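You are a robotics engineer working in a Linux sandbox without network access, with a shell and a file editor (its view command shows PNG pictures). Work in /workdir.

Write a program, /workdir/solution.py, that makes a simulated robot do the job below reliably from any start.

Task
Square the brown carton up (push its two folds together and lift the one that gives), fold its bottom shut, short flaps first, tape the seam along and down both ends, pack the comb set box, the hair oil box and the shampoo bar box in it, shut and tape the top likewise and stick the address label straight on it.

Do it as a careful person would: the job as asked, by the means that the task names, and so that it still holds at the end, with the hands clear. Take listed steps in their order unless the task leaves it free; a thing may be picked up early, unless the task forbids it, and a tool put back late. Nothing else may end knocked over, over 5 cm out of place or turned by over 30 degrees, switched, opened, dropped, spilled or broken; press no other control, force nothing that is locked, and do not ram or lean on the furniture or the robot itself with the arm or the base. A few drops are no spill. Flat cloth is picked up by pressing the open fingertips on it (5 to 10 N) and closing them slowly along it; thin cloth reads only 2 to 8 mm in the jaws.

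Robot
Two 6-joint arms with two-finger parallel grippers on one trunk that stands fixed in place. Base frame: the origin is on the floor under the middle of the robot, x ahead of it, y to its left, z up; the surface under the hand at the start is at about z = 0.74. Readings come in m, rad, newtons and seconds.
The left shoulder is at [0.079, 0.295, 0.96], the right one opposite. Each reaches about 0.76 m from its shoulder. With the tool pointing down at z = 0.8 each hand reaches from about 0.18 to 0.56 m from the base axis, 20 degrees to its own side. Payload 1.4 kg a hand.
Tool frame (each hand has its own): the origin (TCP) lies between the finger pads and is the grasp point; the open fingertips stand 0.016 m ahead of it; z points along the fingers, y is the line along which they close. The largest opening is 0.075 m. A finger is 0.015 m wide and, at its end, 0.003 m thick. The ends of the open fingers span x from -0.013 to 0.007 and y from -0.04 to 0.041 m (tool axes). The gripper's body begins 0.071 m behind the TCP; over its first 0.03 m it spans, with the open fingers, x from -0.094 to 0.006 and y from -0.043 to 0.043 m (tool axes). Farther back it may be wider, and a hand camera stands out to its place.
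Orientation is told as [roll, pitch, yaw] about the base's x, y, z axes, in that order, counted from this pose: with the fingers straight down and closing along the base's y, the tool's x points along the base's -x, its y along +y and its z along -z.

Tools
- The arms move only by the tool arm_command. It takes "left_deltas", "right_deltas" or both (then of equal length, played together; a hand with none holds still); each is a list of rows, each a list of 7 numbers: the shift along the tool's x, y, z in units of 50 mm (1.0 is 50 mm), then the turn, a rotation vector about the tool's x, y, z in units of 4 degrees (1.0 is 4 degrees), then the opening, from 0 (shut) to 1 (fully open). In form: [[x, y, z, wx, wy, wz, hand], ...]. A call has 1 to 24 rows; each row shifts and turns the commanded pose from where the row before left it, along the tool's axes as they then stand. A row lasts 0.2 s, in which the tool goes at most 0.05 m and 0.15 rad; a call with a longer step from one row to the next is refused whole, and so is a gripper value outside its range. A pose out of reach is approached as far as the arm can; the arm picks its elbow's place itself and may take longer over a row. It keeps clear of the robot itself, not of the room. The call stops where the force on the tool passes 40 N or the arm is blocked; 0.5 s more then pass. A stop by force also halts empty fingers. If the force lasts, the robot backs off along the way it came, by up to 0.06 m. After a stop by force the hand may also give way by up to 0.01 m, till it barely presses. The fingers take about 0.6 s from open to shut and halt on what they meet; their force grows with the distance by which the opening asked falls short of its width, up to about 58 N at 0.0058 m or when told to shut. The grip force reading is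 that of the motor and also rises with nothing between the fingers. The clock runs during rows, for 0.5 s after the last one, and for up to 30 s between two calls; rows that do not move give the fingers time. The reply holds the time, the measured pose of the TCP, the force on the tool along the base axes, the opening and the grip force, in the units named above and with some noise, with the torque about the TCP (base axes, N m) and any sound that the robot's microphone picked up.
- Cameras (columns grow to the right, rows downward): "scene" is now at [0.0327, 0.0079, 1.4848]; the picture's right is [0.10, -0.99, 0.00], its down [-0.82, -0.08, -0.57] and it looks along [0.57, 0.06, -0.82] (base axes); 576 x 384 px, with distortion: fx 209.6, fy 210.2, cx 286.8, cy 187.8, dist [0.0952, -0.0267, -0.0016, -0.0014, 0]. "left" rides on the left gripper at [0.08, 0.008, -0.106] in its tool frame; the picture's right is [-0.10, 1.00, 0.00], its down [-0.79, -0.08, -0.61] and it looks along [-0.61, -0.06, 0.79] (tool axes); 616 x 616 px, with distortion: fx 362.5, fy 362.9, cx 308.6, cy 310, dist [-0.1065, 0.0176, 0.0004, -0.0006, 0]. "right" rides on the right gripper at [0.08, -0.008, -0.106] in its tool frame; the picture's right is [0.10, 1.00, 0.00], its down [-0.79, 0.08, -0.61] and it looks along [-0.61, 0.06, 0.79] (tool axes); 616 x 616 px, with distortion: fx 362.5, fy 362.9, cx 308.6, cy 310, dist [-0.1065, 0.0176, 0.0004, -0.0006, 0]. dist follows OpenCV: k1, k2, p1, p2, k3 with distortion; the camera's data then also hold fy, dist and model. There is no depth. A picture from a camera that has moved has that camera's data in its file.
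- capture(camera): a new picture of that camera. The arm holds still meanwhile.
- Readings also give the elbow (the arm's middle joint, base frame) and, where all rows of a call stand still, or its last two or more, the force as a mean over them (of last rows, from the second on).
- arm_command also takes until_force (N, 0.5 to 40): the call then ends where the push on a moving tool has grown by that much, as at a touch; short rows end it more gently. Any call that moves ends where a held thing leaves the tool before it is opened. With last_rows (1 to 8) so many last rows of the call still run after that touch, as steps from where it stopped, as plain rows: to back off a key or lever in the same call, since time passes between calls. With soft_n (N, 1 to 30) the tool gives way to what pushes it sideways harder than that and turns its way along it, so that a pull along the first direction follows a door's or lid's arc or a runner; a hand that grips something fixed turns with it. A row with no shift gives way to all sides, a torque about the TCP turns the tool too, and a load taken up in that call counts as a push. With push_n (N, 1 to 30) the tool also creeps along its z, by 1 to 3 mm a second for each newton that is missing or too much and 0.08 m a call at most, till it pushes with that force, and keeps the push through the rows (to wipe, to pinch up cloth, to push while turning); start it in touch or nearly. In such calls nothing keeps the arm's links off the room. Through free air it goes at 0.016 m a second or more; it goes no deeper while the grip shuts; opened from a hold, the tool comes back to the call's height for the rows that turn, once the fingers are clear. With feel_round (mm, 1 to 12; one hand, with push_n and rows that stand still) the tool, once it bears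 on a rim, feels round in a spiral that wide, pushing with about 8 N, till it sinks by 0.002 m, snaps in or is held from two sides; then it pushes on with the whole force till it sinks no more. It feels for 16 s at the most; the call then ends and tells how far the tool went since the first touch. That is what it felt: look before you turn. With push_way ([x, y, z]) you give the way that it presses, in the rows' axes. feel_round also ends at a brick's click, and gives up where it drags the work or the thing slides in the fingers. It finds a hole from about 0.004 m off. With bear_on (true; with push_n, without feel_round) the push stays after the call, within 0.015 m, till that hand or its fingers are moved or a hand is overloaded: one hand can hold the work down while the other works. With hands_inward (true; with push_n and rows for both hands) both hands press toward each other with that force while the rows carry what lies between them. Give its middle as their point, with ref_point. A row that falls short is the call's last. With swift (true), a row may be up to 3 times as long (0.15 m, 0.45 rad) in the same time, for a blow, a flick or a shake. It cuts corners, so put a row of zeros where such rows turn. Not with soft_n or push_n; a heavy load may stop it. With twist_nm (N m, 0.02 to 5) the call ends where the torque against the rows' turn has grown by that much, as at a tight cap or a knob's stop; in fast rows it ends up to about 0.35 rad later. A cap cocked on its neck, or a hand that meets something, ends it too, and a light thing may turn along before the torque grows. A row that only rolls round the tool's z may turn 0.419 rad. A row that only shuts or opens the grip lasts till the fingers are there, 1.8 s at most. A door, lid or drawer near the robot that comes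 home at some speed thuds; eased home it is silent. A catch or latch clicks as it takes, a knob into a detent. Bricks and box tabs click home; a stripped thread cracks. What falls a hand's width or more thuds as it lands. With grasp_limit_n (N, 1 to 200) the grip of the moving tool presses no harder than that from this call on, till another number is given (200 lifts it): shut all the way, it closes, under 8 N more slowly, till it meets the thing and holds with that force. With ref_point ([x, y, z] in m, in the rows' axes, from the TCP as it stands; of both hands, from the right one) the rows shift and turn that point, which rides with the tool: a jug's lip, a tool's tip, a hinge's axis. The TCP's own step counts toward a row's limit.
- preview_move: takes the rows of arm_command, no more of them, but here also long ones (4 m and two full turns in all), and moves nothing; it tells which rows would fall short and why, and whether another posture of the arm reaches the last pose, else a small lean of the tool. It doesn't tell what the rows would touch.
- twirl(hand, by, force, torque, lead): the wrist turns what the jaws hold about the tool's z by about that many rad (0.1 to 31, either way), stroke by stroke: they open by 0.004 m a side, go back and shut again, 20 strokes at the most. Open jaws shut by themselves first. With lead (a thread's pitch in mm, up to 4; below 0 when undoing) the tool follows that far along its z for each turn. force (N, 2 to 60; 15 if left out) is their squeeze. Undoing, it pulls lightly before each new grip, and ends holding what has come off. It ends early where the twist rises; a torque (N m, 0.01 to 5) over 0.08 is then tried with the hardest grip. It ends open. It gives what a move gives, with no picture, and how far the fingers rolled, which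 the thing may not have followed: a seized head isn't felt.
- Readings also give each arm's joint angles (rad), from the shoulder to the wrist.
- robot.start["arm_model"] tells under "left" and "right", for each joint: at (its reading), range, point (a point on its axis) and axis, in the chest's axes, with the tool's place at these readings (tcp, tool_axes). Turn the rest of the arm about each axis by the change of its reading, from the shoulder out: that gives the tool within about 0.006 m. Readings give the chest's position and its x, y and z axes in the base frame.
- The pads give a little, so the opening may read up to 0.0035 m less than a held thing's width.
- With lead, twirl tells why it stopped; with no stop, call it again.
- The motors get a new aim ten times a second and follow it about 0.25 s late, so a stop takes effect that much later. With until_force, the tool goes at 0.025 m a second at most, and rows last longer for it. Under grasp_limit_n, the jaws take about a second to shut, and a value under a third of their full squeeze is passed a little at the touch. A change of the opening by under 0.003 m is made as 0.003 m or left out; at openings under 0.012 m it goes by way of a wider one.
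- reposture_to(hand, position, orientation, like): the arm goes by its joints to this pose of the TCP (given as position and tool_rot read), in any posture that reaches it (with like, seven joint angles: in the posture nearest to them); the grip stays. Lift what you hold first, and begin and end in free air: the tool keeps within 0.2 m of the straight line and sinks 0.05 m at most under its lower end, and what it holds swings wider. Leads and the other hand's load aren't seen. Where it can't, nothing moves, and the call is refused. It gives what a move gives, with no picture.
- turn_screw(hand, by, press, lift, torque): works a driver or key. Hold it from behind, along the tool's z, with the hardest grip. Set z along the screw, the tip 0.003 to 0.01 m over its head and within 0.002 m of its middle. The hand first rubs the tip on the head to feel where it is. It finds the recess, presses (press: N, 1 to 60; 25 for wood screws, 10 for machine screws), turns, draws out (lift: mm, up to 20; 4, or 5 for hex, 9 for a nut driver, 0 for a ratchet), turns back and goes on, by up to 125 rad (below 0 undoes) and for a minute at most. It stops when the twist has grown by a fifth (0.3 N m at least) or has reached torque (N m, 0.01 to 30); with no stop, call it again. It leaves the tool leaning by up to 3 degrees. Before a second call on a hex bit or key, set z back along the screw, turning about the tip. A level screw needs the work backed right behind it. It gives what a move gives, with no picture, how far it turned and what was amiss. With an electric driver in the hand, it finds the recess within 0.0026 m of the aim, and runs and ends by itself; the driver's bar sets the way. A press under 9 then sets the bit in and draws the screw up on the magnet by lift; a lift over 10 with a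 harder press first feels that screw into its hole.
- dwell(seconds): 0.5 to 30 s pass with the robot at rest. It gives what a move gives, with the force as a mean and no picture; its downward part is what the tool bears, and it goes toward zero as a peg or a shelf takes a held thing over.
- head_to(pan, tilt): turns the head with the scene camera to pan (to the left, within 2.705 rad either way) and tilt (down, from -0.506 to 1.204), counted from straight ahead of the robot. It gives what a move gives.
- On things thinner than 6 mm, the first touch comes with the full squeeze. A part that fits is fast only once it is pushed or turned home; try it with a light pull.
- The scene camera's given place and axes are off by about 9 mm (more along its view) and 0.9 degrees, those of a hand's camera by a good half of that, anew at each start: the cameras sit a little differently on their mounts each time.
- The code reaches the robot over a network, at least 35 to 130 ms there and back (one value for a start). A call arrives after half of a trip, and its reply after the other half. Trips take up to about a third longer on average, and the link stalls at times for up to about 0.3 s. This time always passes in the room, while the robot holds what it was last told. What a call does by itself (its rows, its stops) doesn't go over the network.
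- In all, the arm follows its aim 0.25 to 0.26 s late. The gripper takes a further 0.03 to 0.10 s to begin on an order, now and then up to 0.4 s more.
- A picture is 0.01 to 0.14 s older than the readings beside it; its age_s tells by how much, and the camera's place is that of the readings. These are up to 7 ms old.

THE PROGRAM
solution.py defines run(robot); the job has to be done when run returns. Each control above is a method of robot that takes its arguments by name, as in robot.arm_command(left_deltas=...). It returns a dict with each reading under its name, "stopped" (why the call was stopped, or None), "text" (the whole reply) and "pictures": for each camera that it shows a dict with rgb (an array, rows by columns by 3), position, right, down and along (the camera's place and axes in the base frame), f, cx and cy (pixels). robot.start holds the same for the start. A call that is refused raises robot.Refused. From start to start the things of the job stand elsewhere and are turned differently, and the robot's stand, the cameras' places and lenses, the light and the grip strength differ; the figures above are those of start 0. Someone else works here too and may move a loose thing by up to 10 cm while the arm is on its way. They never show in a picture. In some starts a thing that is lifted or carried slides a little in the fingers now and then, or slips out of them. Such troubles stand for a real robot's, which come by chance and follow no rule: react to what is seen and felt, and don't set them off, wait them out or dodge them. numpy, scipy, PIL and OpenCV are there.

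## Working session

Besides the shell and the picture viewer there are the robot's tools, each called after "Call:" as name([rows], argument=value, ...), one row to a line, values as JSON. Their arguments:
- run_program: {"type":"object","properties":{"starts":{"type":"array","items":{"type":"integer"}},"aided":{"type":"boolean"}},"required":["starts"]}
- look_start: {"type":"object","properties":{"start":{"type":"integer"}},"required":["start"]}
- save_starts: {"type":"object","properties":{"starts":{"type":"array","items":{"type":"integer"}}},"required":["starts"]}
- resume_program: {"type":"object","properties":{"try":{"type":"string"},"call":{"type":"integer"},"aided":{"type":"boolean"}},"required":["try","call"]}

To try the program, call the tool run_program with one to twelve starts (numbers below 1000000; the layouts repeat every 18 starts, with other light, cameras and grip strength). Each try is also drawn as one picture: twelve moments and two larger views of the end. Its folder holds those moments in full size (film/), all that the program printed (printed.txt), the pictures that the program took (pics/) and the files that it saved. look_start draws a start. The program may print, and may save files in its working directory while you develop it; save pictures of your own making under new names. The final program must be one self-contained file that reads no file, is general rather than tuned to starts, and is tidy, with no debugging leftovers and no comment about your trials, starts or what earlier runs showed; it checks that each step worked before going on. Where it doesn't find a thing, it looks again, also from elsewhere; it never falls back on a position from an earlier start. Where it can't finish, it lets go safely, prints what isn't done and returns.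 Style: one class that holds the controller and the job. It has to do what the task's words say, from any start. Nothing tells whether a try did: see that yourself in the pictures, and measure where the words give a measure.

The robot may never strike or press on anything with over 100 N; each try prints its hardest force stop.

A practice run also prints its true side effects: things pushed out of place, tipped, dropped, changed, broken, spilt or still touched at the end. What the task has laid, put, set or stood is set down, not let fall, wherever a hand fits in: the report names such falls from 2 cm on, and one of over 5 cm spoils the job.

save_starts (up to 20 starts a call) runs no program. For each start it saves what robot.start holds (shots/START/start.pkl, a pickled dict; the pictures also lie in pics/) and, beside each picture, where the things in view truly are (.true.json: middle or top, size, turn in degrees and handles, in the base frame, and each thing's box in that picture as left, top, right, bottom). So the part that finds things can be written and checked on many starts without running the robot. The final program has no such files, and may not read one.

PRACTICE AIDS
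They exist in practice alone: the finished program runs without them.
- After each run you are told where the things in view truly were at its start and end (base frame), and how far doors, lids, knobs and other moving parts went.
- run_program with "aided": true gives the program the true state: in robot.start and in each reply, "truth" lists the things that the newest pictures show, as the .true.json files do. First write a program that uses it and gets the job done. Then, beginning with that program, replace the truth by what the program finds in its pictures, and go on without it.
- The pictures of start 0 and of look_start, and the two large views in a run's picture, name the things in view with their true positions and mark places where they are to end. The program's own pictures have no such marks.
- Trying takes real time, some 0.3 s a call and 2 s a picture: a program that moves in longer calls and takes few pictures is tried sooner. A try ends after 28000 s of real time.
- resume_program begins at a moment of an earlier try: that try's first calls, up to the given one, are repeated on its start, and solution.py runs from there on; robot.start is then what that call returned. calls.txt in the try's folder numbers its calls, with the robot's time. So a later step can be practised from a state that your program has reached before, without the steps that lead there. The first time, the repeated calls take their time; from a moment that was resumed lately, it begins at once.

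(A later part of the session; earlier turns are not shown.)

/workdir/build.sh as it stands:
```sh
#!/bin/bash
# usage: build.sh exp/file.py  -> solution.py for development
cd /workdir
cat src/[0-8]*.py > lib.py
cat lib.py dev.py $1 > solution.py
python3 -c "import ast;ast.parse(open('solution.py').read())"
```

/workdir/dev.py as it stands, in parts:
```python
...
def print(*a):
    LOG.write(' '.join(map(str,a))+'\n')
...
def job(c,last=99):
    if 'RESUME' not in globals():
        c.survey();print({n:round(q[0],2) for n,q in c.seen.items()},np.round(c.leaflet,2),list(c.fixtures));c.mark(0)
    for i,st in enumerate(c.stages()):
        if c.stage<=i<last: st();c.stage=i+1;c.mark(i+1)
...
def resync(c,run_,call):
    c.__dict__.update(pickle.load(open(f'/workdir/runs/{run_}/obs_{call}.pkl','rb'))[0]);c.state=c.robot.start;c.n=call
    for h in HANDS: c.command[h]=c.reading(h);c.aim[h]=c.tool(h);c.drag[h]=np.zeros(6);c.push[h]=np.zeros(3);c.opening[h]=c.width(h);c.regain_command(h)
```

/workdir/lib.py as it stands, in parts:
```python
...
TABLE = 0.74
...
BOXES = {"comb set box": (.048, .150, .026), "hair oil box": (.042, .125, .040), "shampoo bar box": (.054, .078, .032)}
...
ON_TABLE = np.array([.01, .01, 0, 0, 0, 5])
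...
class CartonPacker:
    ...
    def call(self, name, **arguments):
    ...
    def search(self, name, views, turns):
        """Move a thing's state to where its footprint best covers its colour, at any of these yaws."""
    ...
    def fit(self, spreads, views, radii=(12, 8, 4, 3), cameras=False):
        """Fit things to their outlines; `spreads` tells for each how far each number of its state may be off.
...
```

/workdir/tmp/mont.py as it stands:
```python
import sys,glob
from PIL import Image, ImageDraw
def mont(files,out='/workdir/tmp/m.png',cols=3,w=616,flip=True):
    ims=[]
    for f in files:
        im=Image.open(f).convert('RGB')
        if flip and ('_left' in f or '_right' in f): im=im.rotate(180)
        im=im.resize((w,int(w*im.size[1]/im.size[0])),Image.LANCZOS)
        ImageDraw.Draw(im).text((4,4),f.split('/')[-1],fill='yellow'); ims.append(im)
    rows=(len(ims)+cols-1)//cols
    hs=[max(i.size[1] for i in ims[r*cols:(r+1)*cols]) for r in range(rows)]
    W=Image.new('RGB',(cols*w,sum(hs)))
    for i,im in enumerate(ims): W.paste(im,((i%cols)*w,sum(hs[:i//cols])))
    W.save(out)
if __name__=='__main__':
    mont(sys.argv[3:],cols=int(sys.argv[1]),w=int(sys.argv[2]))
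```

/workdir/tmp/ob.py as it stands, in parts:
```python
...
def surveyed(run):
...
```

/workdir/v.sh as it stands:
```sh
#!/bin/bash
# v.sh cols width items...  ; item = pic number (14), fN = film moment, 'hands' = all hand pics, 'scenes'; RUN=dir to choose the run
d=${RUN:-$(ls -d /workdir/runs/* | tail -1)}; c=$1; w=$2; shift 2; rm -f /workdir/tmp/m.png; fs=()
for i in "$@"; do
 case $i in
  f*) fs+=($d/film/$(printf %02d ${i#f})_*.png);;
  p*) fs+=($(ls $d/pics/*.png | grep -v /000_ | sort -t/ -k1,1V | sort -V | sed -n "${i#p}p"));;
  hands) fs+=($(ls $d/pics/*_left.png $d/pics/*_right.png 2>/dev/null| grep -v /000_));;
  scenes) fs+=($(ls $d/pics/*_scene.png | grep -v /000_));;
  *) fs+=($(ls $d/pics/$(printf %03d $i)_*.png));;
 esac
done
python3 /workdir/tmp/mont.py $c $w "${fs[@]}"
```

```bash
cd /workdir && cat runs/072_start13/log.txt | cut -c1-200 | head -40; RUN=runs/072_start13 ./v.sh 4 440 scenes
```

```text
 DO #83 open_up(133,) 2.82 along=-0.0273 tilt=10.8 lean=5.48 pitch=61 swing=29.5 left-body=1.0@press+1 carton-label=1.0@open_up+39 carton-feeder=0.6@open_up+39
       .#84 p2+1 l miss [-2.  2. -2.] F [ 1. -1. -1.] w 0
       .#85 p2+1 r miss [-2.  1. -2.] F [-0.  0. -2.] w 75
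    glance #89 p3 carton q [0.89] [ 0.442 -0.046] -10.1 [1. 0. 0. 0. 0.] TRUE W=2  off [-4. -1.] -0.1 tilt 0
       .#90 p2+1 l miss [-1.  4. -3.] F [ 2. -2. -3.] w 0 r miss [-2.  1. -1.] F [ 0.  0. -3.] w 75
       .#94 p2+1 l miss [-4.  2.  1.] F [  5.  -5. -14.] w 0
       .#95 p2+1 l miss [ 1. -1. -1.] F [-2.  1.  2.] w 0
       .#99 p2+1 l miss [-1.  0. -1.] F [ 2. -2. -3.] w 0
       .#100 p2+1 l miss [-4. -0.  4.] F [  6.  -6. -17.] w 0
       .#101 p2+1 r miss [-3. -5. -2.] F [ 0.  1. -3.] w 75
       .#102 p2+1 r miss [ 5. -4.  9.] F [-0.  2. -4.] w 75
       .#103 p2+1 r miss [ 5. -2.  4.] F [-1.  0. -4.] w 75
[ 0.442 -0.046] -10.1 [100.   0.   0.   0.   0.] TRUE W=99  off [-11.  -1.] -0.1 tilt 0
       .#106 p2+1 l miss [-1.  2. -1.] F [-2.  2.  4.] w 0
[ 0.442 -0.046] -10.1 [100.   0.   0.   0.   0.] TRUE W=99  off [-11.  -1.] -0.1 tilt 0
       .#109 p2+1 r miss [ -1. -14.  10.] F [ 1.  4. -8.] w 75
[ 0.442 -0.046] -10.1 [100.   0.   0.   0.   0.] TRUE W=135 lb=1 off [-3. 22.] 1.9 tilt 3
       .#113 p2+1 r miss [-0.  0. -1.] F [-0. -1.  4.] w 75
[ 0.442 -0.046] -10.1 [90.  0.  0.  0.  0.] (no truth)
       .#116 p2+1 r miss [-2. -0. -1.] F [-0. -0.  1.] w 75
       .#118 p2+1 l miss [-2.  0.  1.] F [-1.  1.  3.] w 75
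  SEE #122 p10 carton q [0.78] [ 0.437 -0.072] -11.8 [93.  0.  0.  0.  0.] TRUE W=94 lb=1 off [-3. -2.] 0.2 tilt 0
 DO #122 stand_up 0.26 x=0.42 y=-0.06 yaw=12 swing=30 carton-leaflet=0.3@stand_up+10
       .#124 stand_up+11 r miss [-1. -1. -3.] F [2. 1. 1.] w 75
    glance #128 p13 carton q [0.73] [ 0.437 -0.072] -11.8 [93.  0.  0.  0.  0.] TRUE W=94 lb=1 off [-3. -2.] 0.2 tilt 0
       .#131 stand_up+14 r miss [-2. -2. -3.] F [ 2.  1. -0.] w 75
       .#137 stand_up+19 r miss [-1.  0. -3.] F [-1. -1.  1.] w 3
       .#138 stand_up+20 r miss [-1.  3.  8.] F [ 1.  0. -2.] w 3
       .#140 stand_up+22 r miss [-1. -0. -1.] F [-0. -0.  1.] w 50
  SEE #146 p16 carton q [0.88] [ 0.401 -0.056] 13.3 [93. 29.  4.  4. -1.] TRUE W=93 bb=2 ft=2 lb=1 off [0. 3.] -0.7 tilt 90
```

View /workdir/tmp/m.png

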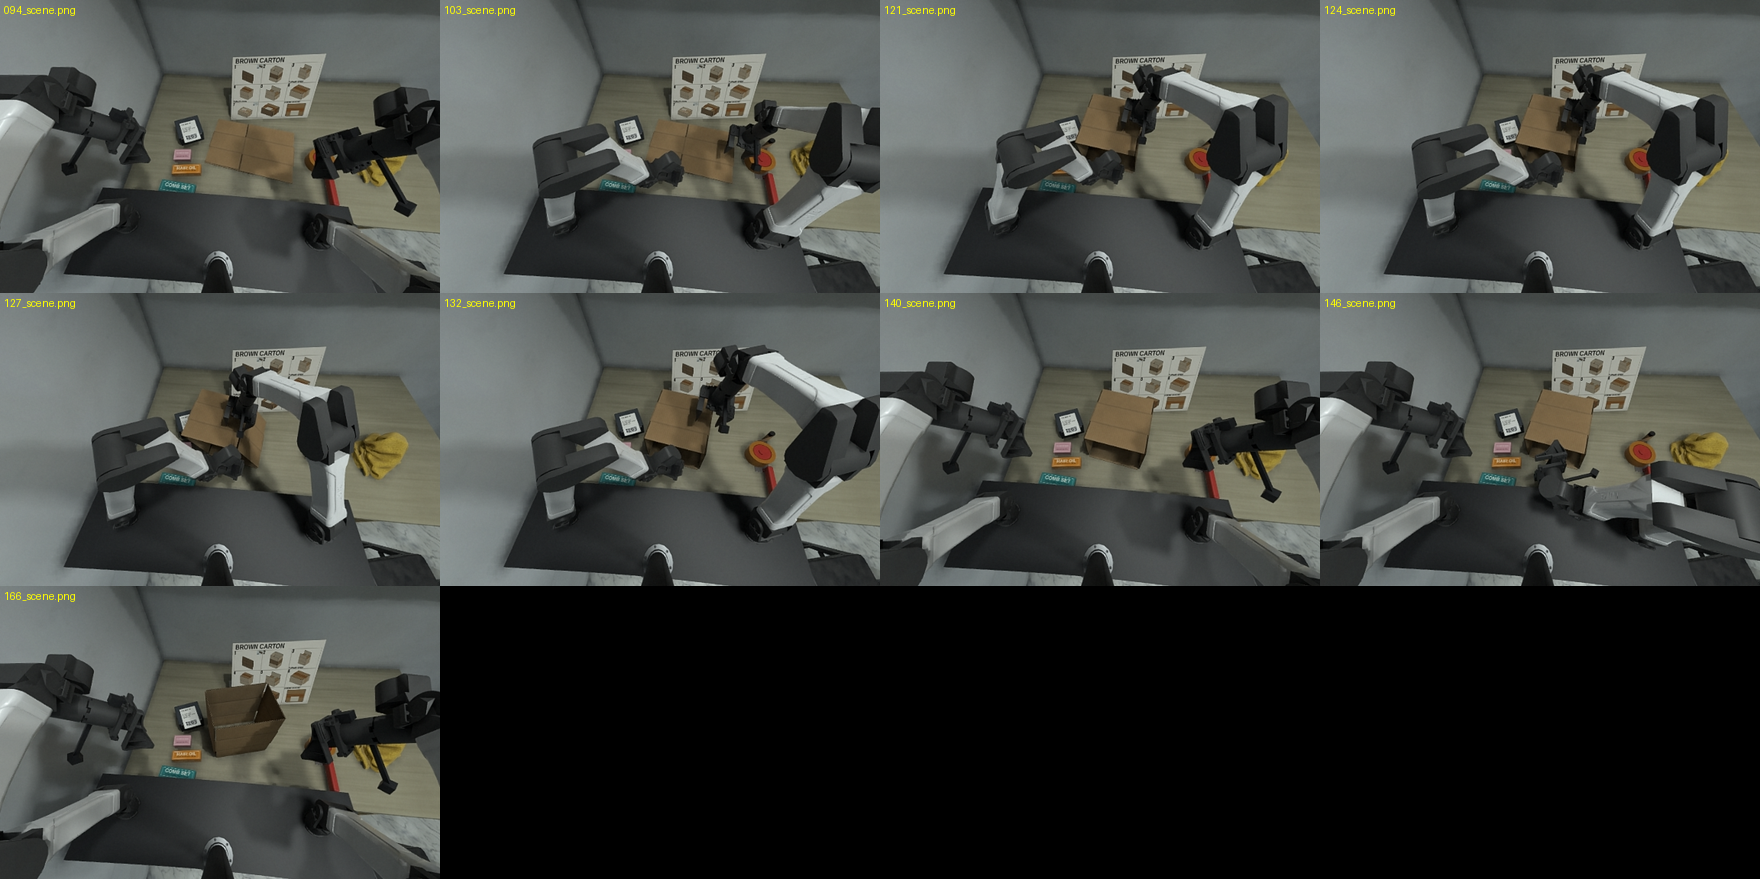

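```bash
cd /workdir
cat > exp/sv.py <<'E'
def experiment(c): job(c,0)
E
./build.sh exp/sv.py && python3 -c "import solution" && cd tmp && cat > g3.py <<'E'
from ob import *
for run in ('070_start13','070_start10','070_start0'):
    c,V=surveyed(run);old=dict(c.things);c.things={'carton':old['carton']};c.fixtures={}
    for name, height in [("gun", 0), ("label", 0.075)] + [(n, size[2] / 2) for n, size in BOXES.items()]:
        c.things[name] = np.array([0, 0, TABLE + height, 0, 0, 0])
        c.search(name, V, c.things["carton"][5] + np.arange(-90, 270 if name == "gun" else 90, 5))
    q=c.fit({n: np.r_[ON_TABLE, np.zeros(len(state) - 6)] for n, state in c.things.items()},V,(8,4,3))
    print(run,{n:(((c.things[n]-old[n])[[0,1,5]]*(1e3,1e3,1)).round(0),round(q[n][0],2)) for n in old})
E
python3 g3.py
```

```text
070_start13 {'carton': (array([ 0.,  0., -0.]), np.float64(0.95)), 'gun': (array([-0., -0.,  0.]), np.float64(0.88)), 'label': (array([ 0.,  0., -0.]), np.float64(0.9)), 'comb set box': (array([-0.,  0., -0.]), np.float64(0.77)), 'hair oil box': (array([ 1.,  0., -2.]), np.float64(0.55)), 'shampoo bar box': (array([ 0.,  0., -0.]), np.float64(0.92))}
070_start10 {'carton': (array([ 0., -0., -0.]), np.float64(0.97)), 'gun': (array([-0., -0.,  0.]), np.float64(0.82)), 'label': (array([ 0.,  0., -0.]), np.float64(0.9)), 'comb set box': (array([0., 0., 0.]), np.float64(0.82)), 'hair oil box': (array([ 0., -0., -0.]), np.float64(0.77)), 'shampoo bar box': (array([0., 0., 0.]), np.float64(0.94))}
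070_start0 {'carton': (array([ 0.,  0., -0.]), np.float64(0.95)), 'gun': (array([ 0., -0.,  0.]), np.float64(0.87)), 'label': (array([0., 0., 0.]), np.float64(0.95)), 'comb set box': (array([0., 0., 0.]), np.float64(0.86)), 'hair oil box': (array([ 0., -0., -0.]), np.float64(0.71)), 'shampoo bar box': (array([ 0.,  0., -0.]), np.float64(0.98))}
```

Call:
run_program(starts=[1,2,5,6,7,8,9,11,12,15], aided=true)

```text
start 1: the program ran to its end; ended at 56 s after 61 calls; force stops 0; side effects: none; picture: runs/073_start1/film.png
truly, at the start (base frame, m): brown carton middle [0.38, 0.006, 0.742], turned -87.0 degrees; comb set box middle [0.314, 0.233, 0.753], turned -89.0 degrees; brown carton inside top [0.335, 0.004, 0.828], turned -87.0 degrees; hair oil box middle [0.383, 0.217, 0.76], turned -86.0 degrees; shampoo bar box middle [0.467, 0.212, 0.756], turned -99.0 degrees; address label middle [0.554, 0.223, 0.815], turned -94.0 degrees; brown carton back bottom flap middle [0.295, -0.168, 0.752], turned to 0.0 degrees (shut 90.0, open 0.0); brown carton back wall middle [0.389, -0.164, 0.752], turned to 178.0 degrees (shut 90.0, open 0.0); brown carton front bottom flap middle [0.286, 0.001, 0.742], turned to 0.0 degrees (shut 90.0, open 0.0); brown carton left bottom flap middle [0.288, 0.037, 0.749], turned to 0.0 degrees (shut 90.0, open 0.0); brown carton left wall middle [0.378, 0.041, 0.749], turned to 2.0 degrees (shut 90.0, open 0.0); brown carton back top flap middle [0.482, -0.159, 0.752], turned to 0.0 degrees (shut 90.0, open 0.0); brown carton front top flap middle [0.474, 0.011, 0.742], turned to 0.0 degrees (shut 90.0, open 0.0); brown carton left top flap middle [0.468, 0.046, 0.749], turned to 0.0 degrees (shut 90.0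, open 0.0); label feeder middle [0.58, 0.222, 0.777], turned -94.0 degrees; red tape gun middle [0.443, -0.355, 0.769], turned 2.0 degrees
truly, at the end (base frame, m): brown carton middle [0.38, 0.006, 0.742], turned -87.0 degrees; comb set box middle [0.314, 0.233, 0.753], turned -89.0 degrees; brown carton inside top [0.335, 0.004, 0.828], turned -87.0 degrees; hair oil box middle [0.383, 0.217, 0.76], turned -86.0 degrees; shampoo bar box middle [0.467, 0.212, 0.756], turned -99.0 degrees; address label middle [0.554, 0.223, 0.815], turned -94.0 degrees; brown carton back bottom flap middle [0.295, -0.168, 0.752], turned to 0.0 degrees (shut 90.0, open 0.0); brown carton back wall middle [0.389, -0.164, 0.752], turned to 178.0 degrees (shut 90.0, open 0.0); red tape gun middle [0.443, -0.355, 0.769], turned 2.0 degrees; brown carton back top flap middle [0.482, -0.159, 0.752], turned to 0.0 degrees (shut 90.0, open 0.0); brown carton left bottom flap middle [0.288, 0.037, 0.749], turned to 0.0 degrees (shut 90.0, open 0.0); brown carton left wall middle [0.378, 0.041, 0.749], turned to 2.0 degrees (shut 90.0, open 0.0); brown carton front bottom flap middle [0.286, 0.001, 0.742], turned to 0.0 degrees (shut 90.0, open 0.0); label feeder middle [0.58, 0.222, 0.777], turned -94.0 degrees; brown carton left top flap middle [0.468, 0.046, 0.749], turned to 0.0 degrees (shut 90.0, open 0.0)
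truly, parts that move: brown carton back bottom flap turns from 90 (shut) to 0 (open) degrees: 0 at the start, 0 to 0 on the way, 0 at the end; brown carton back wall turns from 90 (shut) to 0 (open) degrees: 178 at the start, 178 to 178 on the way, 178 at the end; brown carton front bottom flap turns from 90 (shut) to 0 (open) degrees: 0 at the start, 0 to 0 on the way, 0 at the end; brown carton left bottom flap turns from 90 (shut) to 0 (open) degrees: 0 at the start, 0 to 0 on the way, 0 at the end; brown carton left wall turns from 90 (shut) to 0 (open) degrees: 2 at the start, 2 to 2 on the way, 2 at the end; brown carton back top flap turns from 90 (shut) to 0 (open) degrees: 0 at the start, 0 to 0 on the way, 0 at the end; brown carton front top flap turns from 90 (shut) to 0 (open) degrees: 0 at the start, 0 to 0 on the way, 0 at the end; brown carton left top flap turns from 90 (shut) to 0 (open) degrees: 0 at the start, 0 to 0 on the way, 0 at the end

start 2: the program ran to its end; ended at 58 s after 61 calls; force stops 0; side effects: none; picture: runs/073_start2/film.png
truly, at the start (base frame, m): brown carton middle [0.424, -0.039, 0.742], turned -78.0 degrees; comb set box middle [0.336, 0.202, 0.753], turned -88.0 degrees; brown carton inside top [0.38, -0.048, 0.828], turned -78.0 degrees; hair oil box middle [0.43, 0.223, 0.76], turned -88.0 degrees; shampoo bar box middle [0.511, 0.222, 0.756], turned -78.0 degrees; address label middle [0.595, 0.255, 0.815], turned -91.0 degrees; brown carton left bottom flap middle [0.328, -0.023, 0.749], turned to 0.0 degrees (shut 90.0, open 0.0); brown carton front bottom flap middle [0.332, -0.058, 0.742], turned to 0.0 degrees (shut 90.0, open 0.0); brown carton left wall middle [0.416, -0.005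, 0.749], turned to 2.0 degrees (shut 90.0, open 0.0); brown carton back bottom flap middle [0.367, -0.225, 0.752], turned to 0.0 degrees (shut 90.0, open 0.0); label feeder middle [0.621, 0.254, 0.777], turned -91.0 degrees; brown carton left top flap middle [0.504, 0.014, 0.749], turned to 0.0 degrees (shut 90.0, open 0.0); brown carton back wall middle [0.459, -0.205, 0.752], turned to 178.0 degrees (shut 90.0, open 0.0); brown carton front top flap middle [0.515, -0.019, 0.742], turned to 0.0 degrees (shut 90.0, open 0.0); brown carton back top flap middle [0.551, -0.185, 0.752], turned to 0.0 degrees (shut 90.0, open 0.0); red tape gun middle [0.463, -0.389, 0.769], turned 5.0 degrees
truly, at the end (base frame, m): brown carton middle [0.424, -0.039, 0.742], turned -78.0 degrees; comb set box middle [0.336, 0.202, 0.753], turned -88.0 degrees; brown carton inside top [0.38, -0.048, 0.828], turned -78.0 degrees; hair oil box middle [0.43, 0.223, 0.76], turned -88.0 degrees; shampoo bar box middle [0.511, 0.222, 0.756], turned -78.0 degrees; address label middle [0.595, 0.255, 0.815], turned -91.0 degrees; brown carton back bottom flap middle [0.367, -0.225, 0.752], turned to 0.0 degrees (shut 90.0, open 0.0); brown carton back wall middle [0.459, -0.205, 0.752], turned to 178.0 degrees (shut 90.0, open 0.0); red tape gun middle [0.463, -0.389, 0.769], turned 5.0 degrees; brown carton front bottom flap middle [0.332, -0.058, 0.742], turned to 0.0 degrees (shut 90.0, open 0.0); brown carton left bottom flap middle [0.328, -0.023, 0.749], turned to 0.0 degrees (shut 90.0, open 0.0); brown carton back top flap middle [0.551, -0.185, 0.752], turned to 0.0 degrees (shut 90.0, open 0.0); brown carton left wall middle [0.416, -0.005, 0.749], turned to 2.0 degrees (shut 90.0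, open 0.0)
truly, parts that move: brown carton left bottom flap turns from 90 (shut) to 0 (open) degrees: 0 at the start, 0 to 0 on the way, 0 at the end; brown carton front bottom flap turns from 90 (shut) to 0 (open) degrees: 0 at the start, 0 to 0 on the way, 0 at the end; brown carton left wall turns from 90 (shut) to 0 (open) degrees: 2 at the start, 2 to 2 on the way, 2 at the end; brown carton back bottom flap turns from 90 (shut) to 0 (open) degrees: 0 at the start, 0 to 0 on the way, 0 at the end; brown carton left top flap turns from 90 (shut) to 0 (open) degrees: 0 at the start, 0 to 0 on the way, 0 at the end; brown carton back wall turns from 90 (shut) to 0 (open) degrees: 178 at the start, 178 to 178 on the way, 178 at the end; brown carton front top flap turns from 90 (shut) to 0 (open) degrees: 0 at the start, 0 to 0 on the way, 0 at the end; brown carton back top flap turns from 90 (shut) to 0 (open) degrees: 0 at the start, 0 to 0 on the way, 0 at the end

start 5: the program ran to its end; ended at 52 s after 61 calls; force stops 0; side effects: none; picture: runs/073_start5/film.png
truly, at the start (base frame, m): brown carton middle [0.456, -0.07, 0.742], turned -98.0 degrees; comb set box middle [0.304, 0.163, 0.753], turned -94.0 degrees; brown carton inside top [0.411, -0.064, 0.828], turned -98.0 degrees; hair oil box middle [0.377, 0.196, 0.76], turned -88.0 degrees; shampoo bar box middle [0.443, 0.161, 0.756], turned -89.0 degrees; address label middle [0.56, 0.176, 0.815], turned -100.0 degrees; label feeder middle [0.586, 0.172, 0.777], turned -100.0 degrees; brown carton front bottom flap middle [0.363, -0.057, 0.742], turned to 0.0 degrees (shut 90.0, open 0.0); brown carton left bottom flap middle [0.371, -0.022, 0.749], turned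 to 0.0 degrees (shut 90.0, open 0.0); brown carton back bottom flap middle [0.339, -0.225, 0.752], turned to 0.0 degrees (shut 90.0, open 0.0); brown carton left wall middle [0.46, -0.035, 0.749], turned to 2.0 degrees (shut 90.0, open 0.0); brown carton back wall middle [0.432, -0.238, 0.752], turned to 178.0 degrees (shut 90.0, open 0.0); brown carton left top flap middle [0.55, -0.048, 0.749], turned to 0.0 degrees (shut 90.0, open 0.0); brown carton front top flap middle [0.548, -0.083, 0.742], turned to 0.0 degrees (shut 90.0, open 0.0); brown carton back top flap middle [0.525, -0.251, 0.752], turned to 0.0 degrees (shut 90.0, open 0.0)
truly, at the end (base frame, m): brown carton middle [0.456, -0.07, 0.742], turned -98.0 degrees; comb set box middle [0.304, 0.163, 0.753], turned -94.0 degrees; brown carton inside top [0.411, -0.064, 0.828], turned -98.0 degrees; hair oil box middle [0.377, 0.196, 0.76], turned -88.0 degrees; shampoo bar box middle [0.443, 0.161, 0.756], turned -89.0 degrees; address label middle [0.56, 0.176, 0.815], turned -100.0 degrees; brown carton back bottom flap middle [0.339, -0.225, 0.752], turned to 0.0 degrees (shut 90.0, open 0.0); brown carton back wall middle [0.432, -0.238, 0.752], turned to 178.0 degrees (shut 90.0, open 0.0); red tape gun middle [0.443, -0.434, 0.769], turned 7.0 degrees; brown carton back top flap middle [0.525, -0.251, 0.752], turned to 0.0 degrees (shut 90.0, open 0.0); brown carton front bottom flap middle [0.363, -0.057, 0.742], turned to 0.0 degrees (shut 90.0, open 0.0); brown carton left bottom flap middle [0.371, -0.022, 0.749], turned to 0.0 degrees (shut 90.0, open 0.0); brown carton left wall middle [0.46, -0.035, 0.749], turned to 2.0 degrees (shut 90.0, open 0.0); label feeder middle [0.586, 0.172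, 0.777], turned -100.0 degrees
truly, parts that move: brown carton front bottom flap turns from 90 (shut) to 0 (open) degrees: 0 at the start, 0 to 0 on the way, 0 at the end; brown carton left bottom flap turns from 90 (shut) to 0 (open) degrees: 0 at the start, 0 to 0 on the way, 0 at the end; brown carton back bottom flap turns from 90 (shut) to 0 (open) degrees: 0 at the start, 0 to 0 on the way, 0 at the end; brown carton left wall turns from 90 (shut) to 0 (open) degrees: 2 at the start, 2 to 2 on the way, 2 at the end; brown carton back wall turns from 90 (shut) to 0 (open) degrees: 178 at the start, 178 to 178 on the way, 178 at the end; brown carton left top flap turns from 90 (shut) to 0 (open) degrees: 0 at the start, 0 to 0 on the way, 0 at the end; brown carton front top flap turns from 90 (shut) to 0 (open) degrees: 0 at the start, 0 to 0 on the way, 0 at the end; brown carton back top flap turns from 90 (shut) to 0 (open) degrees: 0 at the start, 0 to 0 on the way, 0 at the end

start 6: the program ran to its end; ended at 59 s after 61 calls; force stops 0; side effects: none; picture: runs/073_start6/film.png
truly, at the start (base frame, m): brown carton middle [0.488, 0.012, 0.742], turned -82.0 degrees; comb set box middle [0.367, 0.275, 0.753], turned 96.0 degrees; brown carton inside top [0.444, 0.006, 0.828], turned -82.0 degrees; hair oil box middle [0.482, 0.244, 0.76], turned -81.0 degrees; shampoo bar box middle [0.56, 0.229, 0.756], turned -95.0 degrees; address label middle [0.661, 0.266, 0.815], turned -104.0 degrees; brown carton left bottom flap middle [0.394, 0.034, 0.749], turned to 0.0 degrees (shut 90.0, open 0.0); brown carton front bottom flap middle [0.395, -0.001, 0.742], turned to 0.0 degrees (shut 90.0, open 0.0); brown carton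 back bottom flap middle [0.419, -0.17, 0.752], turned to 0.0 degrees (shut 90.0, open 0.0); brown carton left wall middle [0.483, 0.047, 0.749], turned to 2.0 degrees (shut 90.0, open 0.0); brown carton back wall middle [0.512, -0.156, 0.752], turned to 178.0 degrees (shut 90.0, open 0.0); brown carton left top flap middle [0.572, 0.059, 0.749], turned to 0.0 degrees (shut 90.0, open 0.0); brown carton front top flap middle [0.581, 0.025, 0.742], turned to 0.0 degrees (shut 90.0, open 0.0); brown carton back top flap middle [0.605, -0.143, 0.752], turned to 0.0 degrees (shut 90.0, open 0.0)
truly, at the end (base frame, m): brown carton middle [0.488, 0.012, 0.742], turned -82.0 degrees; comb set box middle [0.367, 0.275, 0.753], turned 96.0 degrees; brown carton inside top [0.444, 0.006, 0.828], turned -82.0 degrees; hair oil box middle [0.482, 0.244, 0.76], turned -81.0 degrees; shampoo bar box middle [0.56, 0.229, 0.756], turned -95.0 degrees; address label middle [0.661, 0.266, 0.815], turned -104.0 degrees; brown carton right bottom flap middle [0.428, -0.204, 0.745], turned to -0.0 degrees (shut 90.0, open 0.0); brown carton back bottom flap middle [0.419, -0.17, 0.752], turned to 0.0 degrees (shut 90.0, open 0.0); red tape gun middle [0.508, -0.373, 0.769], turned 11.0 degrees; brown carton back wall middle [0.512, -0.156, 0.752], turned to 178.0 degrees (shut 90.0, open 0.0); brown carton left bottom flap middle [0.394, 0.034, 0.749], turned to 0.0 degrees (shut 90.0, open 0.0); brown carton front bottom flap middle [0.395, -0.001, 0.742], turned to 0.0 degrees (shut 90.0, open 0.0); brown carton left wall middle [0.483, 0.047, 0.749], turned to 2.0 degrees (shut 90.0, open 0.0)
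truly, parts that move: brown carton left bottom flap turns from 90 (shut) to 0 (open) degrees: 0 at the start, 0 to 0 on the way, 0 at the end; brown carton front bottom flap turns from 90 (shut) to 0 (open) degrees: 0 at the start, 0 to 0 on the way, 0 at the end; brown carton back bottom flap turns from 90 (shut) to 0 (open) degrees: 0 at the start, 0 to 0 on the way, 0 at the end; brown carton left wall turns from 90 (shut) to 0 (open) degrees: 2 at the start, 2 to 2 on the way, 2 at the end; brown carton back wall turns from 90 (shut) to 0 (open) degrees: 178 at the start, 178 to 178 on the way, 178 at the end; brown carton left top flap turns from 90 (shut) to 0 (open) degrees: 0 at the start, 0 to 0 on the way, 0 at the end; brown carton front top flap turns from 90 (shut) to 0 (open) degrees: 0 at the start, 0 to 0 on the way, 0 at the end; brown carton back top flap turns from 90 (shut) to 0 (open) degrees: 0 at the start, 0 to 0 on the way, 0 at the end

start 7: the program ran to its end; ended at 52 s after 61 calls; force stops 0; side effects: none; picture: runs/073_start7/film.png
truly, at the start (base frame, m): brown carton middle [0.488, -0.05, 0.742], turned -95.0 degrees; comb set box middle [0.385, 0.272, 0.753], turned 90.0 degrees; brown carton inside top [0.443, -0.046, 0.828], turned -95.0 degrees; hair oil box middle [0.479, 0.207, 0.76], turned -88.0 degrees; shampoo bar box middle [0.558, 0.168, 0.756], turned -73.0 degrees; address label middle [0.649, 0.185, 0.815], turned -90.0 degrees; brown carton back bottom flap middle [0.381, -0.212, 0.752], turned to 0.0 degrees (shut 90.0, open 0.0); brown carton front bottom flap middle [0.394, -0.043, 0.742], turned to 0.0 degrees (shut 90.0, open 0.0); brown carton left bottom flap middle [0.401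, -0.008, 0.749], turned to 0.0 degrees (shut 90.0, open 0.0); brown carton back wall middle [0.474, -0.219, 0.752], turned to 178.0 degrees (shut 90.0, open 0.0); brown carton left wall middle [0.491, -0.015, 0.749], turned to 2.0 degrees (shut 90.0, open 0.0); brown carton back top flap middle [0.568, -0.227, 0.752], turned to 0.0 degrees (shut 90.0, open 0.0); brown carton front top flap middle [0.581, -0.057, 0.742], turned to 0.0 degrees (shut 90.0, open 0.0); brown carton left top flap middle [0.58, -0.022, 0.749], turned to 0.0 degrees (shut 90.0, open 0.0); red tape gun middle [0.524, -0.425, 0.769], turned -6.0 degrees
truly, at the end (base frame, m): brown carton middle [0.488, -0.05, 0.742], turned -95.0 degrees; comb set box middle [0.385, 0.272, 0.753], turned 90.0 degrees; brown carton inside top [0.443, -0.046, 0.828], turned -95.0 degrees; hair oil box middle [0.479, 0.207, 0.76], turned -88.0 degrees; shampoo bar box middle [0.558, 0.168, 0.756], turned -73.0 degrees; address label middle [0.649, 0.185, 0.815], turned -90.0 degrees; brown carton back bottom flap middle [0.381, -0.212, 0.752], turned to 0.0 degrees (shut 90.0, open 0.0); brown carton back wall middle [0.474, -0.219, 0.752], turned to 178.0 degrees (shut 90.0, open 0.0); red tape gun middle [0.524, -0.425, 0.769], turned -6.0 degrees; brown carton front bottom flap middle [0.394, -0.043, 0.742], turned to 0.0 degrees (shut 90.0, open 0.0); brown carton back top flap middle [0.568, -0.227, 0.752], turned to 0.0 degrees (shut 90.0, open 0.0); brown carton left bottom flap middle [0.401, -0.008, 0.749], turned to 0.0 degrees (shut 90.0, open 0.0)
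truly, parts that move: brown carton back bottom flap turns from 90 (shut) to 0 (open) degrees: 0 at the start, 0 to 0 on the way, 0 at the end; brown carton front bottom flap turns from 90 (shut) to 0 (open) degrees: 0 at the start, 0 to 0 on the way, 0 at the end; brown carton left bottom flap turns from 90 (shut) to 0 (open) degrees: 0 at the start, 0 to 0 on the way, 0 at the end; brown carton back wall turns from 90 (shut) to 0 (open) degrees: 178 at the start, 178 to 178 on the way, 178 at the end; brown carton left wall turns from 90 (shut) to 0 (open) degrees: 2 at the start, 2 to 2 on the way, 2 at the end; brown carton back top flap turns from 90 (shut) to 0 (open) degrees: 0 at the start, 0 to 0 on the way, 0 at the end; brown carton front top flap turns from 90 (shut) to 0 (open) degrees: 0 at the start, 0 to 0 on the way, 0 at the end; brown carton left top flap turns from 90 (shut) to 0 (open) degrees: 0 at the start, 0 to 0 on the way, 0 at the end

start 8: the program ran to its end; ended at 54 s after 61 calls; force stops 0; side effects: none; picture: runs/073_start8/film.png
truly, at the start (base frame, m): brown carton middle [0.366, 0.101, 0.742], turned -86.0 degrees; comb set box middle [0.261, 0.355, 0.753], turned 88.0 degrees; brown carton inside top [0.322, 0.098, 0.828], turned -86.0 degrees; hair oil box middle [0.337, 0.308, 0.76], turned -93.0 degrees; shampoo bar box middle [0.424, 0.287, 0.756], turned -92.0 degrees; address label middle [0.506, 0.295, 0.815], turned -88.0 degrees; brown carton back bottom flap middle [0.285, -0.075, 0.752], turned to 0.0 degrees (shut 90.0, open 0.0); brown carton front bottom flap middle [0.273, 0.094, 0.742], turned to 0.0 degrees (shut 90.0, open 0.0); brown carton left bottom flap middle [0.274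, 0.13, 0.749], turned to 0.0 degrees (shut 90.0, open 0.0); brown carton back wall middle [0.378, -0.068, 0.752], turned to 178.0 degrees (shut 90.0, open 0.0); brown carton left wall middle [0.364, 0.136, 0.749], turned to 2.0 degrees (shut 90.0, open 0.0); brown carton back top flap middle [0.472, -0.061, 0.752], turned to 0.0 degrees (shut 90.0, open 0.0); label feeder middle [0.532, 0.296, 0.777], turned -88.0 degrees; brown carton front top flap middle [0.46, 0.108, 0.742], turned to 0.0 degrees (shut 90.0, open 0.0); brown carton left top flap middle [0.453, 0.143, 0.749], turned to 0.0 degrees (shut 90.0, open 0.0); red tape gun middle [0.388, -0.332, 0.769], turned -16.0 degrees
truly, at the end (base frame, m): brown carton middle [0.366, 0.101, 0.742], turned -86.0 degrees; comb set box middle [0.261, 0.355, 0.753], turned 88.0 degrees; brown carton inside top [0.322, 0.098, 0.828], turned -86.0 degrees; hair oil box middle [0.337, 0.308, 0.76], turned -93.0 degrees; shampoo bar box middle [0.424, 0.287, 0.756], turned -92.0 degrees; address label middle [0.506, 0.295, 0.815], turned -88.0 degrees; red tape gun middle [0.388, -0.332, 0.769], turned -16.0 degrees; brown carton left bottom flap middle [0.274, 0.13, 0.749], turned to 0.0 degrees (shut 90.0, open 0.0); brown carton left wall middle [0.364, 0.136, 0.749], turned to 2.0 degrees (shut 90.0, open 0.0); brown carton right bottom flap middle [0.291, -0.11, 0.745], turned to -0.0 degrees (shut 90.0, open 0.0); brown carton front bottom flap middle [0.273, 0.094, 0.742], turned to 0.0 degrees (shut 90.0, open 0.0); brown carton back bottom flap middle [0.285, -0.075, 0.752], turned to 0.0 degrees (shut 90.0, open 0.0); brown carton right wall middle [0.381, -0.104, 0.745], turned to 2.0 degrees (shut 90.0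, open 0.0); label feeder middle [0.532, 0.296, 0.777], turned -88.0 degrees; brown carton left top flap middle [0.453, 0.143, 0.749], turned to 0.0 degrees (shut 90.0, open 0.0); brown carton back wall middle [0.378, -0.068, 0.752], turned to 178.0 degrees (shut 90.0, open 0.0)
truly, parts that move: brown carton back bottom flap turns from 90 (shut) to 0 (open) degrees: 0 at the start, 0 to 0 on the way, 0 at the end; brown carton front bottom flap turns from 90 (shut) to 0 (open) degrees: 0 at the start, 0 to 0 on the way, 0 at the end; brown carton left bottom flap turns from 90 (shut) to 0 (open) degrees: 0 at the start, 0 to 0 on the way, 0 at the end; brown carton back wall turns from 90 (shut) to 0 (open) degrees: 178 at the start, 178 to 178 on the way, 178 at the end; brown carton left wall turns from 90 (shut) to 0 (open) degrees: 2 at the start, 2 to 2 on the way, 2 at the end; brown carton back top flap turns from 90 (shut) to 0 (open) degrees: 0 at the start, 0 to 0 on the way, 0 at the end; brown carton front top flap turns from 90 (shut) to 0 (open) degrees: 0 at the start, 0 to 0 on the way, 0 at the end; brown carton left top flap turns from 90 (shut) to 0 (open) degrees: 0 at the start, 0 to 0 on the way, 0 at the end

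start 9: the program ran to its end; ended at 53 s after 61 calls; force stops 0; side effects: none; picture: runs/073_start9/film.png
truly, at the start (base frame, m): brown carton middle [0.423, -0.051, 0.742], turned -85.0 degrees; comb set box middle [0.279, 0.196, 0.753], turned -68.0 degrees; brown carton inside top [0.379, -0.055, 0.828], turned -85.0 degrees; hair oil box middle [0.377, 0.177, 0.76], turned -82.0 degrees; shampoo bar box middle [0.463, 0.181, 0.756], turned 74.0 degrees; address label middle [0.563, 0.205, 0.815], turned -105.0 degrees; brown carton left bottom flap middle [0.33, -0.024, 0.749], turned to 0.0 degrees (shut 90.0, open 0.0); brown carton front bottom flap middle [0.33, -0.06, 0.742], turned to 0.0 degrees (shut 90.0, open 0.0); brown carton left wall middle [0.42, -0.016, 0.749], turned to 2.0 degrees (shut 90.0, open 0.0); brown carton back bottom flap middle [0.346, -0.229, 0.752], turned to 0.0 degrees (shut 90.0, open 0.0); brown carton back wall middle [0.439, -0.22, 0.752], turned to 178.0 degrees (shut 90.0, open 0.0); brown carton left top flap middle [0.509, -0.007, 0.749], turned to 0.0 degrees (shut 90.0, open 0.0); brown carton front top flap middle [0.517, -0.042, 0.742], turned to 0.0 degrees (shut 90.0, open 0.0); label feeder middle [0.588, 0.198, 0.777], turned -105.0 degrees; brown carton back top flap middle [0.533, -0.211, 0.752], turned to 0.0 degrees (shut 90.0, open 0.0); red tape gun middle [0.446, -0.415, 0.769], turned 14.0 degrees
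truly, at the end (base frame, m): brown carton middle [0.423, -0.051, 0.742], turned -85.0 degrees; comb set box middle [0.279, 0.196, 0.753], turned -68.0 degrees; brown carton inside top [0.379, -0.055, 0.828], turned -85.0 degrees; hair oil box middle [0.377, 0.177, 0.76], turned -82.0 degrees; shampoo bar box middle [0.463, 0.181, 0.756], turned 74.0 degrees; address label middle [0.563, 0.205, 0.815], turned -105.0 degrees; brown carton back bottom flap middle [0.346, -0.229, 0.752], turned to 0.0 degrees (shut 90.0, open 0.0); brown carton back wall middle [0.439, -0.22, 0.752], turned to 178.0 degrees (shut 90.0, open 0.0); red tape gun middle [0.446, -0.415, 0.769], turned 14.0 degrees; brown carton front bottom flap middle [0.33, -0.06, 0.742], turned to 0.0 degrees (shut 90.0, open 0.0); brown carton back top flap middle [0.533, -0.211, 0.752], turned to 0.0 degrees (shut 90.0, open 0.0); brown carton left bottom flap middle [0.33, -0.024, 0.749], turned to 0.0 degrees (shut 90.0, open 0.0); label feeder middle [0.588, 0.198, 0.777], turned -105.0 degrees; brown carton left wall middle [0.42, -0.016, 0.749], turned to 2.0 degrees (shut 90.0, open 0.0)
truly, parts that move: brown carton left bottom flap turns from 90 (shut) to 0 (open) degrees: 0 at the start, 0 to 0 on the way, 0 at the end; brown carton front bottom flap turns from 90 (shut) to 0 (open) degrees: 0 at the start, 0 to 0 on the way, 0 at the end; brown carton left wall turns from 90 (shut) to 0 (open) degrees: 2 at the start, 2 to 2 on the way, 2 at the end; brown carton back bottom flap turns from 90 (shut) to 0 (open) degrees: 0 at the start, 0 to 0 on the way, 0 at the end; brown carton back wall turns from 90 (shut) to 0 (open) degrees: 178 at the start, 178 to 178 on the way, 178 at the end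; brown carton left top flap turns from 90 (shut) to 0 (open) degrees: 0 at the start, 0 to 0 on the way, 0 at the end; brown carton front top flap turns from 90 (shut) to 0 (open) degrees: 0 at the start, 0 to 0 on the way, 0 at the end; brown carton back top flap turns from 90 (shut) to 0 (open) degrees: 0 at the start, 0 to 0 on the way, 0 at the end

start 11: the program ran to its end; ended at 58 s after 61 calls; force stops 0; side effects: none; picture: runs/073_start11/film.png
truly, at the start (base frame, m): brown carton middle [0.366, -0.064, 0.742], turned -100.0 degrees; comb set box middle [0.239, 0.234, 0.753], turned 81.0 degrees; brown carton inside top [0.322, -0.056, 0.828], turned -100.0 degrees; hair oil box middle [0.326, 0.175, 0.76], turned -91.0 degrees; shampoo bar box middle [0.409, 0.174, 0.756], turned -89.0 degrees; address label middle [0.511, 0.208, 0.815], turned -112.0 degrees; brown carton left bottom flap middle [0.283, -0.013, 0.749], turned to 0.0 degrees (shut 90.0, open 0.0); brown carton front bottom flap middle [0.274, -0.047, 0.742], turned to 0.0 degrees (shut 90.0, open 0.0); brown carton left wall middle [0.372, -0.029, 0.749], turned to 2.0 degrees (shut 90.0, open 0.0); brown carton back bottom flap middle [0.244, -0.215, 0.752], turned to 0.0 degrees (shut 90.0, open 0.0); label feeder middle [0.535, 0.198, 0.777], turned -112.0 degrees; brown carton back wall middle [0.337, -0.231, 0.752], turned to 178.0 degrees (shut 90.0, open 0.0); brown carton left top flap middle [0.461, -0.045, 0.749], turned to 0.0 degrees (shut 90.0, open 0.0); brown carton front top flap middle [0.458, -0.08, 0.742], turned to 0.0 degrees (shut 90.0, open 0.0); brown carton back top flap middle [0.429, -0.247, 0.752], turned to 0.0 degrees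 (shut 90.0, open 0.0); red tape gun middle [0.378, -0.432, 0.769], turned 7.0 degrees
truly, at the end (base frame, m): brown carton middle [0.366, -0.064, 0.742], turned -100.0 degrees; comb set box middle [0.239, 0.234, 0.753], turned 81.0 degrees; brown carton inside top [0.322, -0.056, 0.828], turned -100.0 degrees; hair oil box middle [0.326, 0.175, 0.76], turned -91.0 degrees; shampoo bar box middle [0.409, 0.174, 0.756], turned -89.0 degrees; address label middle [0.511, 0.208, 0.815], turned -112.0 degrees; brown carton back bottom flap middle [0.244, -0.215, 0.752], turned to 0.0 degrees (shut 90.0, open 0.0); brown carton back wall middle [0.337, -0.231, 0.752], turned to 178.0 degrees (shut 90.0, open 0.0); red tape gun middle [0.378, -0.432, 0.769], turned 7.0 degrees; brown carton back top flap middle [0.429, -0.247, 0.752], turned to 0.0 degrees (shut 90.0, open 0.0); brown carton front bottom flap middle [0.274, -0.047, 0.742], turned to 0.0 degrees (shut 90.0, open 0.0); label feeder middle [0.535, 0.198, 0.777], turned -112.0 degrees; brown carton left bottom flap middle [0.283, -0.013, 0.749], turned to 0.0 degrees (shut 90.0, open 0.0); brown carton left wall middle [0.372, -0.029, 0.749], turned to 2.0 degrees (shut 90.0, open 0.0); brown carton front top flap middle [0.458, -0.08, 0.742], turned to 0.0 degrees (shut 90.0, open 0.0); brown carton left top flap middle [0.461, -0.045, 0.749], turned to 0.0 degrees (shut 90.0, open 0.0)
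truly, parts that move: brown carton left bottom flap turns from 90 (shut) to 0 (open) degrees: 0 at the start, 0 to 0 on the way, 0 at the end; brown carton front bottom flap turns from 90 (shut) to 0 (open) degrees: 0 at the start, 0 to 0 on the way, 0 at the end; brown carton left wall turns from 90 (shut) to 0 (open) degrees: 2 at the start, 2 to 2 on the way, 2 at the end; brown carton back bottom flap turns from 90 (shut) to 0 (open) degrees: 0 at the start, 0 to 0 on the way, 0 at the end; brown carton back wall turns from 90 (shut) to 0 (open) degrees: 178 at the start, 178 to 178 on the way, 178 at the end; brown carton left top flap turns from 90 (shut) to 0 (open) degrees: 0 at the start, 0 to 0 on the way, 0 at the end; brown carton front top flap turns from 90 (shut) to 0 (open) degrees: 0 at the start, 0 to 0 on the way, 0 at the end; brown carton back top flap turns from 90 (shut) to 0 (open) degrees: 0 at the start, 0 to 0 on the way, 0 at the end

start 12: the program ran to its end; ended at 55 s after 61 calls; force stops 0; side effects: none; picture: runs/073_start12/film.png
truly, at the start (base frame, m): brown carton middle [0.49, 0.0, 0.742], turned -99.0 degrees; comb set box middle [0.343, 0.225, 0.753], turned 102.0 degrees; brown carton inside top [0.446, 0.007, 0.828], turned -99.0 degrees; hair oil box middle [0.425, 0.255, 0.76], turned -90.0 degrees; shampoo bar box middle [0.504, 0.261, 0.756], turned -101.0 degrees; address label middle [0.607, 0.243, 0.815], turned -79.0 degrees; brown carton back bottom flap middle [0.371, -0.153, 0.752], turned to 0.0 degrees (shut 90.0, open 0.0); brown carton front bottom flap middle [0.398, 0.015, 0.742], turned to 0.0 degrees (shut 90.0, open 0.0); brown carton left bottom flap middle [0.407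, 0.049, 0.749], turned to 0.0 degrees (shut 90.0, open 0.0); brown carton back wall middle [0.463, -0.168, 0.752], turned to 178.0 degrees (shut 90.0, open 0.0); brown carton left wall middle [0.496, 0.034, 0.749], turned to 2.0 degrees (shut 90.0, open 0.0); label feeder middle [0.633, 0.248, 0.777], turned -79.0 degrees; brown carton back top flap middle [0.556, -0.183, 0.752], turned to 0.0 degrees (shut 90.0, open 0.0); brown carton front top flap middle [0.583, -0.015, 0.742], turned to 0.0 degrees (shut 90.0, open 0.0); brown carton left top flap middle [0.585, 0.02, 0.749], turned to 0.0 degrees (shut 90.0, open 0.0); red tape gun middle [0.462, -0.372, 0.769], turned 9.0 degrees
truly, at the end (base frame, m): brown carton middle [0.49, 0.0, 0.742], turned -99.0 degrees; comb set box middle [0.343, 0.225, 0.753], turned 102.0 degrees; brown carton inside top [0.446, 0.007, 0.828], turned -99.0 degrees; hair oil box middle [0.425, 0.255, 0.76], turned -90.0 degrees; shampoo bar box middle [0.504, 0.261, 0.756], turned -101.0 degrees; address label middle [0.607, 0.243, 0.815], turned -79.0 degrees; brown carton right bottom flap middle [0.369, -0.188, 0.745], turned to -0.0 degrees (shut 90.0, open 0.0); brown carton back bottom flap middle [0.371, -0.153, 0.752], turned to 0.0 degrees (shut 90.0, open 0.0); red tape gun middle [0.462, -0.372, 0.769], turned 9.0 degrees; brown carton right wall middle [0.458, -0.203, 0.745], turned to 2.0 degrees (shut 90.0, open 0.0); brown carton back wall middle [0.463, -0.168, 0.752], turned to 178.0 degrees (shut 90.0, open 0.0); brown carton left bottom flap middle [0.407, 0.049, 0.749], turned to 0.0 degrees (shut 90.0, open 0.0); brown carton back top flap middle [0.556, -0.183, 0.752], turned to 0.0 degrees (shut 90.0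, open 0.0); brown carton front bottom flap middle [0.398, 0.015, 0.742], turned to 0.0 degrees (shut 90.0, open 0.0)
truly, parts that move: brown carton back bottom flap turns from 90 (shut) to 0 (open) degrees: 0 at the start, 0 to 0 on the way, 0 at the end; brown carton front bottom flap turns from 90 (shut) to 0 (open) degrees: 0 at the start, 0 to 0 on the way, 0 at the end; brown carton left bottom flap turns from 90 (shut) to 0 (open) degrees: 0 at the start, 0 to 0 on the way, 0 at the end; brown carton back wall turns from 90 (shut) to 0 (open) degrees: 178 at the start, 178 to 178 on the way, 178 at the end; brown carton left wall turns from 90 (shut) to 0 (open) degrees: 2 at the start, 2 to 2 on the way, 2 at the end; brown carton back top flap turns from 90 (shut) to 0 (open) degrees: 0 at the start, 0 to 0 on the way, 0 at the end; brown carton front top flap turns from 90 (shut) to 0 (open) degrees: 0 at the start, 0 to 0 on the way, 0 at the end; brown carton left top flap turns from 90 (shut) to 0 (open) degrees: 0 at the start, 0 to 0 on the way, 0 at the end

start 15: the program ran to its end; ended at 54 s after 61 calls; force stops 0; side effects: none; picture: runs/073_start15/film.png
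truly, at the start (base frame, m): brown carton middle [0.347, 0.016, 0.742], turned -80.0 degrees; comb set box middle [0.25, 0.243, 0.753], turned -84.0 degrees; brown carton inside top [0.303, 0.008, 0.828], turned -80.0 degrees; hair oil box middle [0.327, 0.26, 0.76], turned -97.0 degrees; shampoo bar box middle [0.41, 0.23, 0.756], turned -99.0 degrees; address label middle [0.51, 0.25, 0.815], turned -90.0 degrees; brown carton left bottom flap middle [0.252, 0.035, 0.749], turned to 0.0 degrees (shut 90.0, open 0.0); brown carton front bottom flap middle [0.254, 0.0, 0.742], turned to 0.0 degrees (shut 90.0, open 0.0); brown carton left wall middle [0.341, 0.051, 0.749], turned to 2.0 degrees (shut 90.0, open 0.0); brown carton back bottom flap middle [0.283, -0.167, 0.752], turned to 0.0 degrees (shut 90.0, open 0.0); brown carton back wall middle [0.376, -0.151, 0.752], turned to 178.0 degrees (shut 90.0, open 0.0); brown carton left top flap middle [0.429, 0.066, 0.749], turned to 0.0 degrees (shut 90.0, open 0.0); brown carton front top flap middle [0.439, 0.032, 0.742], turned to 0.0 degrees (shut 90.0, open 0.0); brown carton back top flap middle [0.468, -0.135, 0.752], turned to 0.0 degrees (shut 90.0, open 0.0); label feeder middle [0.536, 0.25, 0.777], turned -90.0 degrees; red tape gun middle [0.382, -0.348, 0.769], turned -3.0 degrees
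truly, at the end (base frame, m): brown carton middle [0.347, 0.016, 0.742], turned -80.0 degrees; comb set box middle [0.25, 0.243, 0.753], turned -84.0 degrees; brown carton inside top [0.303, 0.008, 0.828], turned -80.0 degrees; hair oil box middle [0.327, 0.26, 0.76], turned -97.0 degrees; shampoo bar box middle [0.41, 0.23, 0.756], turned -99.0 degrees; address label middle [0.51, 0.25, 0.815], turned -90.0 degrees; red tape gun middle [0.382, -0.348, 0.769], turned -3.0 degrees; brown carton back bottom flap middle [0.283, -0.167, 0.752], turned to 0.0 degrees (shut 90.0, open 0.0); brown carton back wall middle [0.376, -0.151, 0.752], turned to 178.0 degrees (shut 90.0, open 0.0); label feeder middle [0.536, 0.25, 0.777], turned -90.0 degrees; brown carton left wall middle [0.341, 0.051, 0.749], turned to 2.0 degrees (shut 90.0, open 0.0); brown carton back top flap middle [0.468, -0.135, 0.752], turned to 0.0 degrees (shut 90.0, open 0.0); brown carton left bottom flap middle [0.252, 0.035, 0.749], turned to 0.0 degrees (shut 90.0, open 0.0); brown carton left top flap middle [0.429, 0.066, 0.749], turned to 0.0 degrees (shut 90.0, open 0.0); brown carton front bottom flap middle [0.254, 0.0, 0.742], turned to 0.0 degrees (shut 90.0, open 0.0); brown carton front top flap middle [0.439, 0.032, 0.742], turned to 0.0 degrees (shut 90.0, open 0.0)
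truly, parts that move: brown carton left bottom flap turns from 90 (shut) to 0 (open) degrees: 0 at the start, 0 to 0 on the way, 0 at the end; brown carton front bottom flap turns from 90 (shut) to 0 (open) degrees: 0 at the start, 0 to 0 on the way, 0 at the end; brown carton left wall turns from 90 (shut) to 0 (open) degrees: 2 at the start, 2 to 2 on the way, 2 at the end; brown carton back bottom flap turns from 90 (shut) to 0 (open) degrees: 0 at the start, 0 to 0 on the way, 0 at the end; brown carton back wall turns from 90 (shut) to 0 (open) degrees: 178 at the start, 178 to 178 on the way, 178 at the end; brown carton left top flap turns from 90 (shut) to 0 (open) degrees: 0 at the start, 0 to 0 on the way, 0 at the end; brown carton front top flap turns from 90 (shut) to 0 (open) degrees: 0 at the start, 0 to 0 on the way, 0 at the end; brown carton back top flap turns from 90 (shut) to 0 (open) degrees: 0 at the start, 0 to 0 on the way, 0 at the end
```

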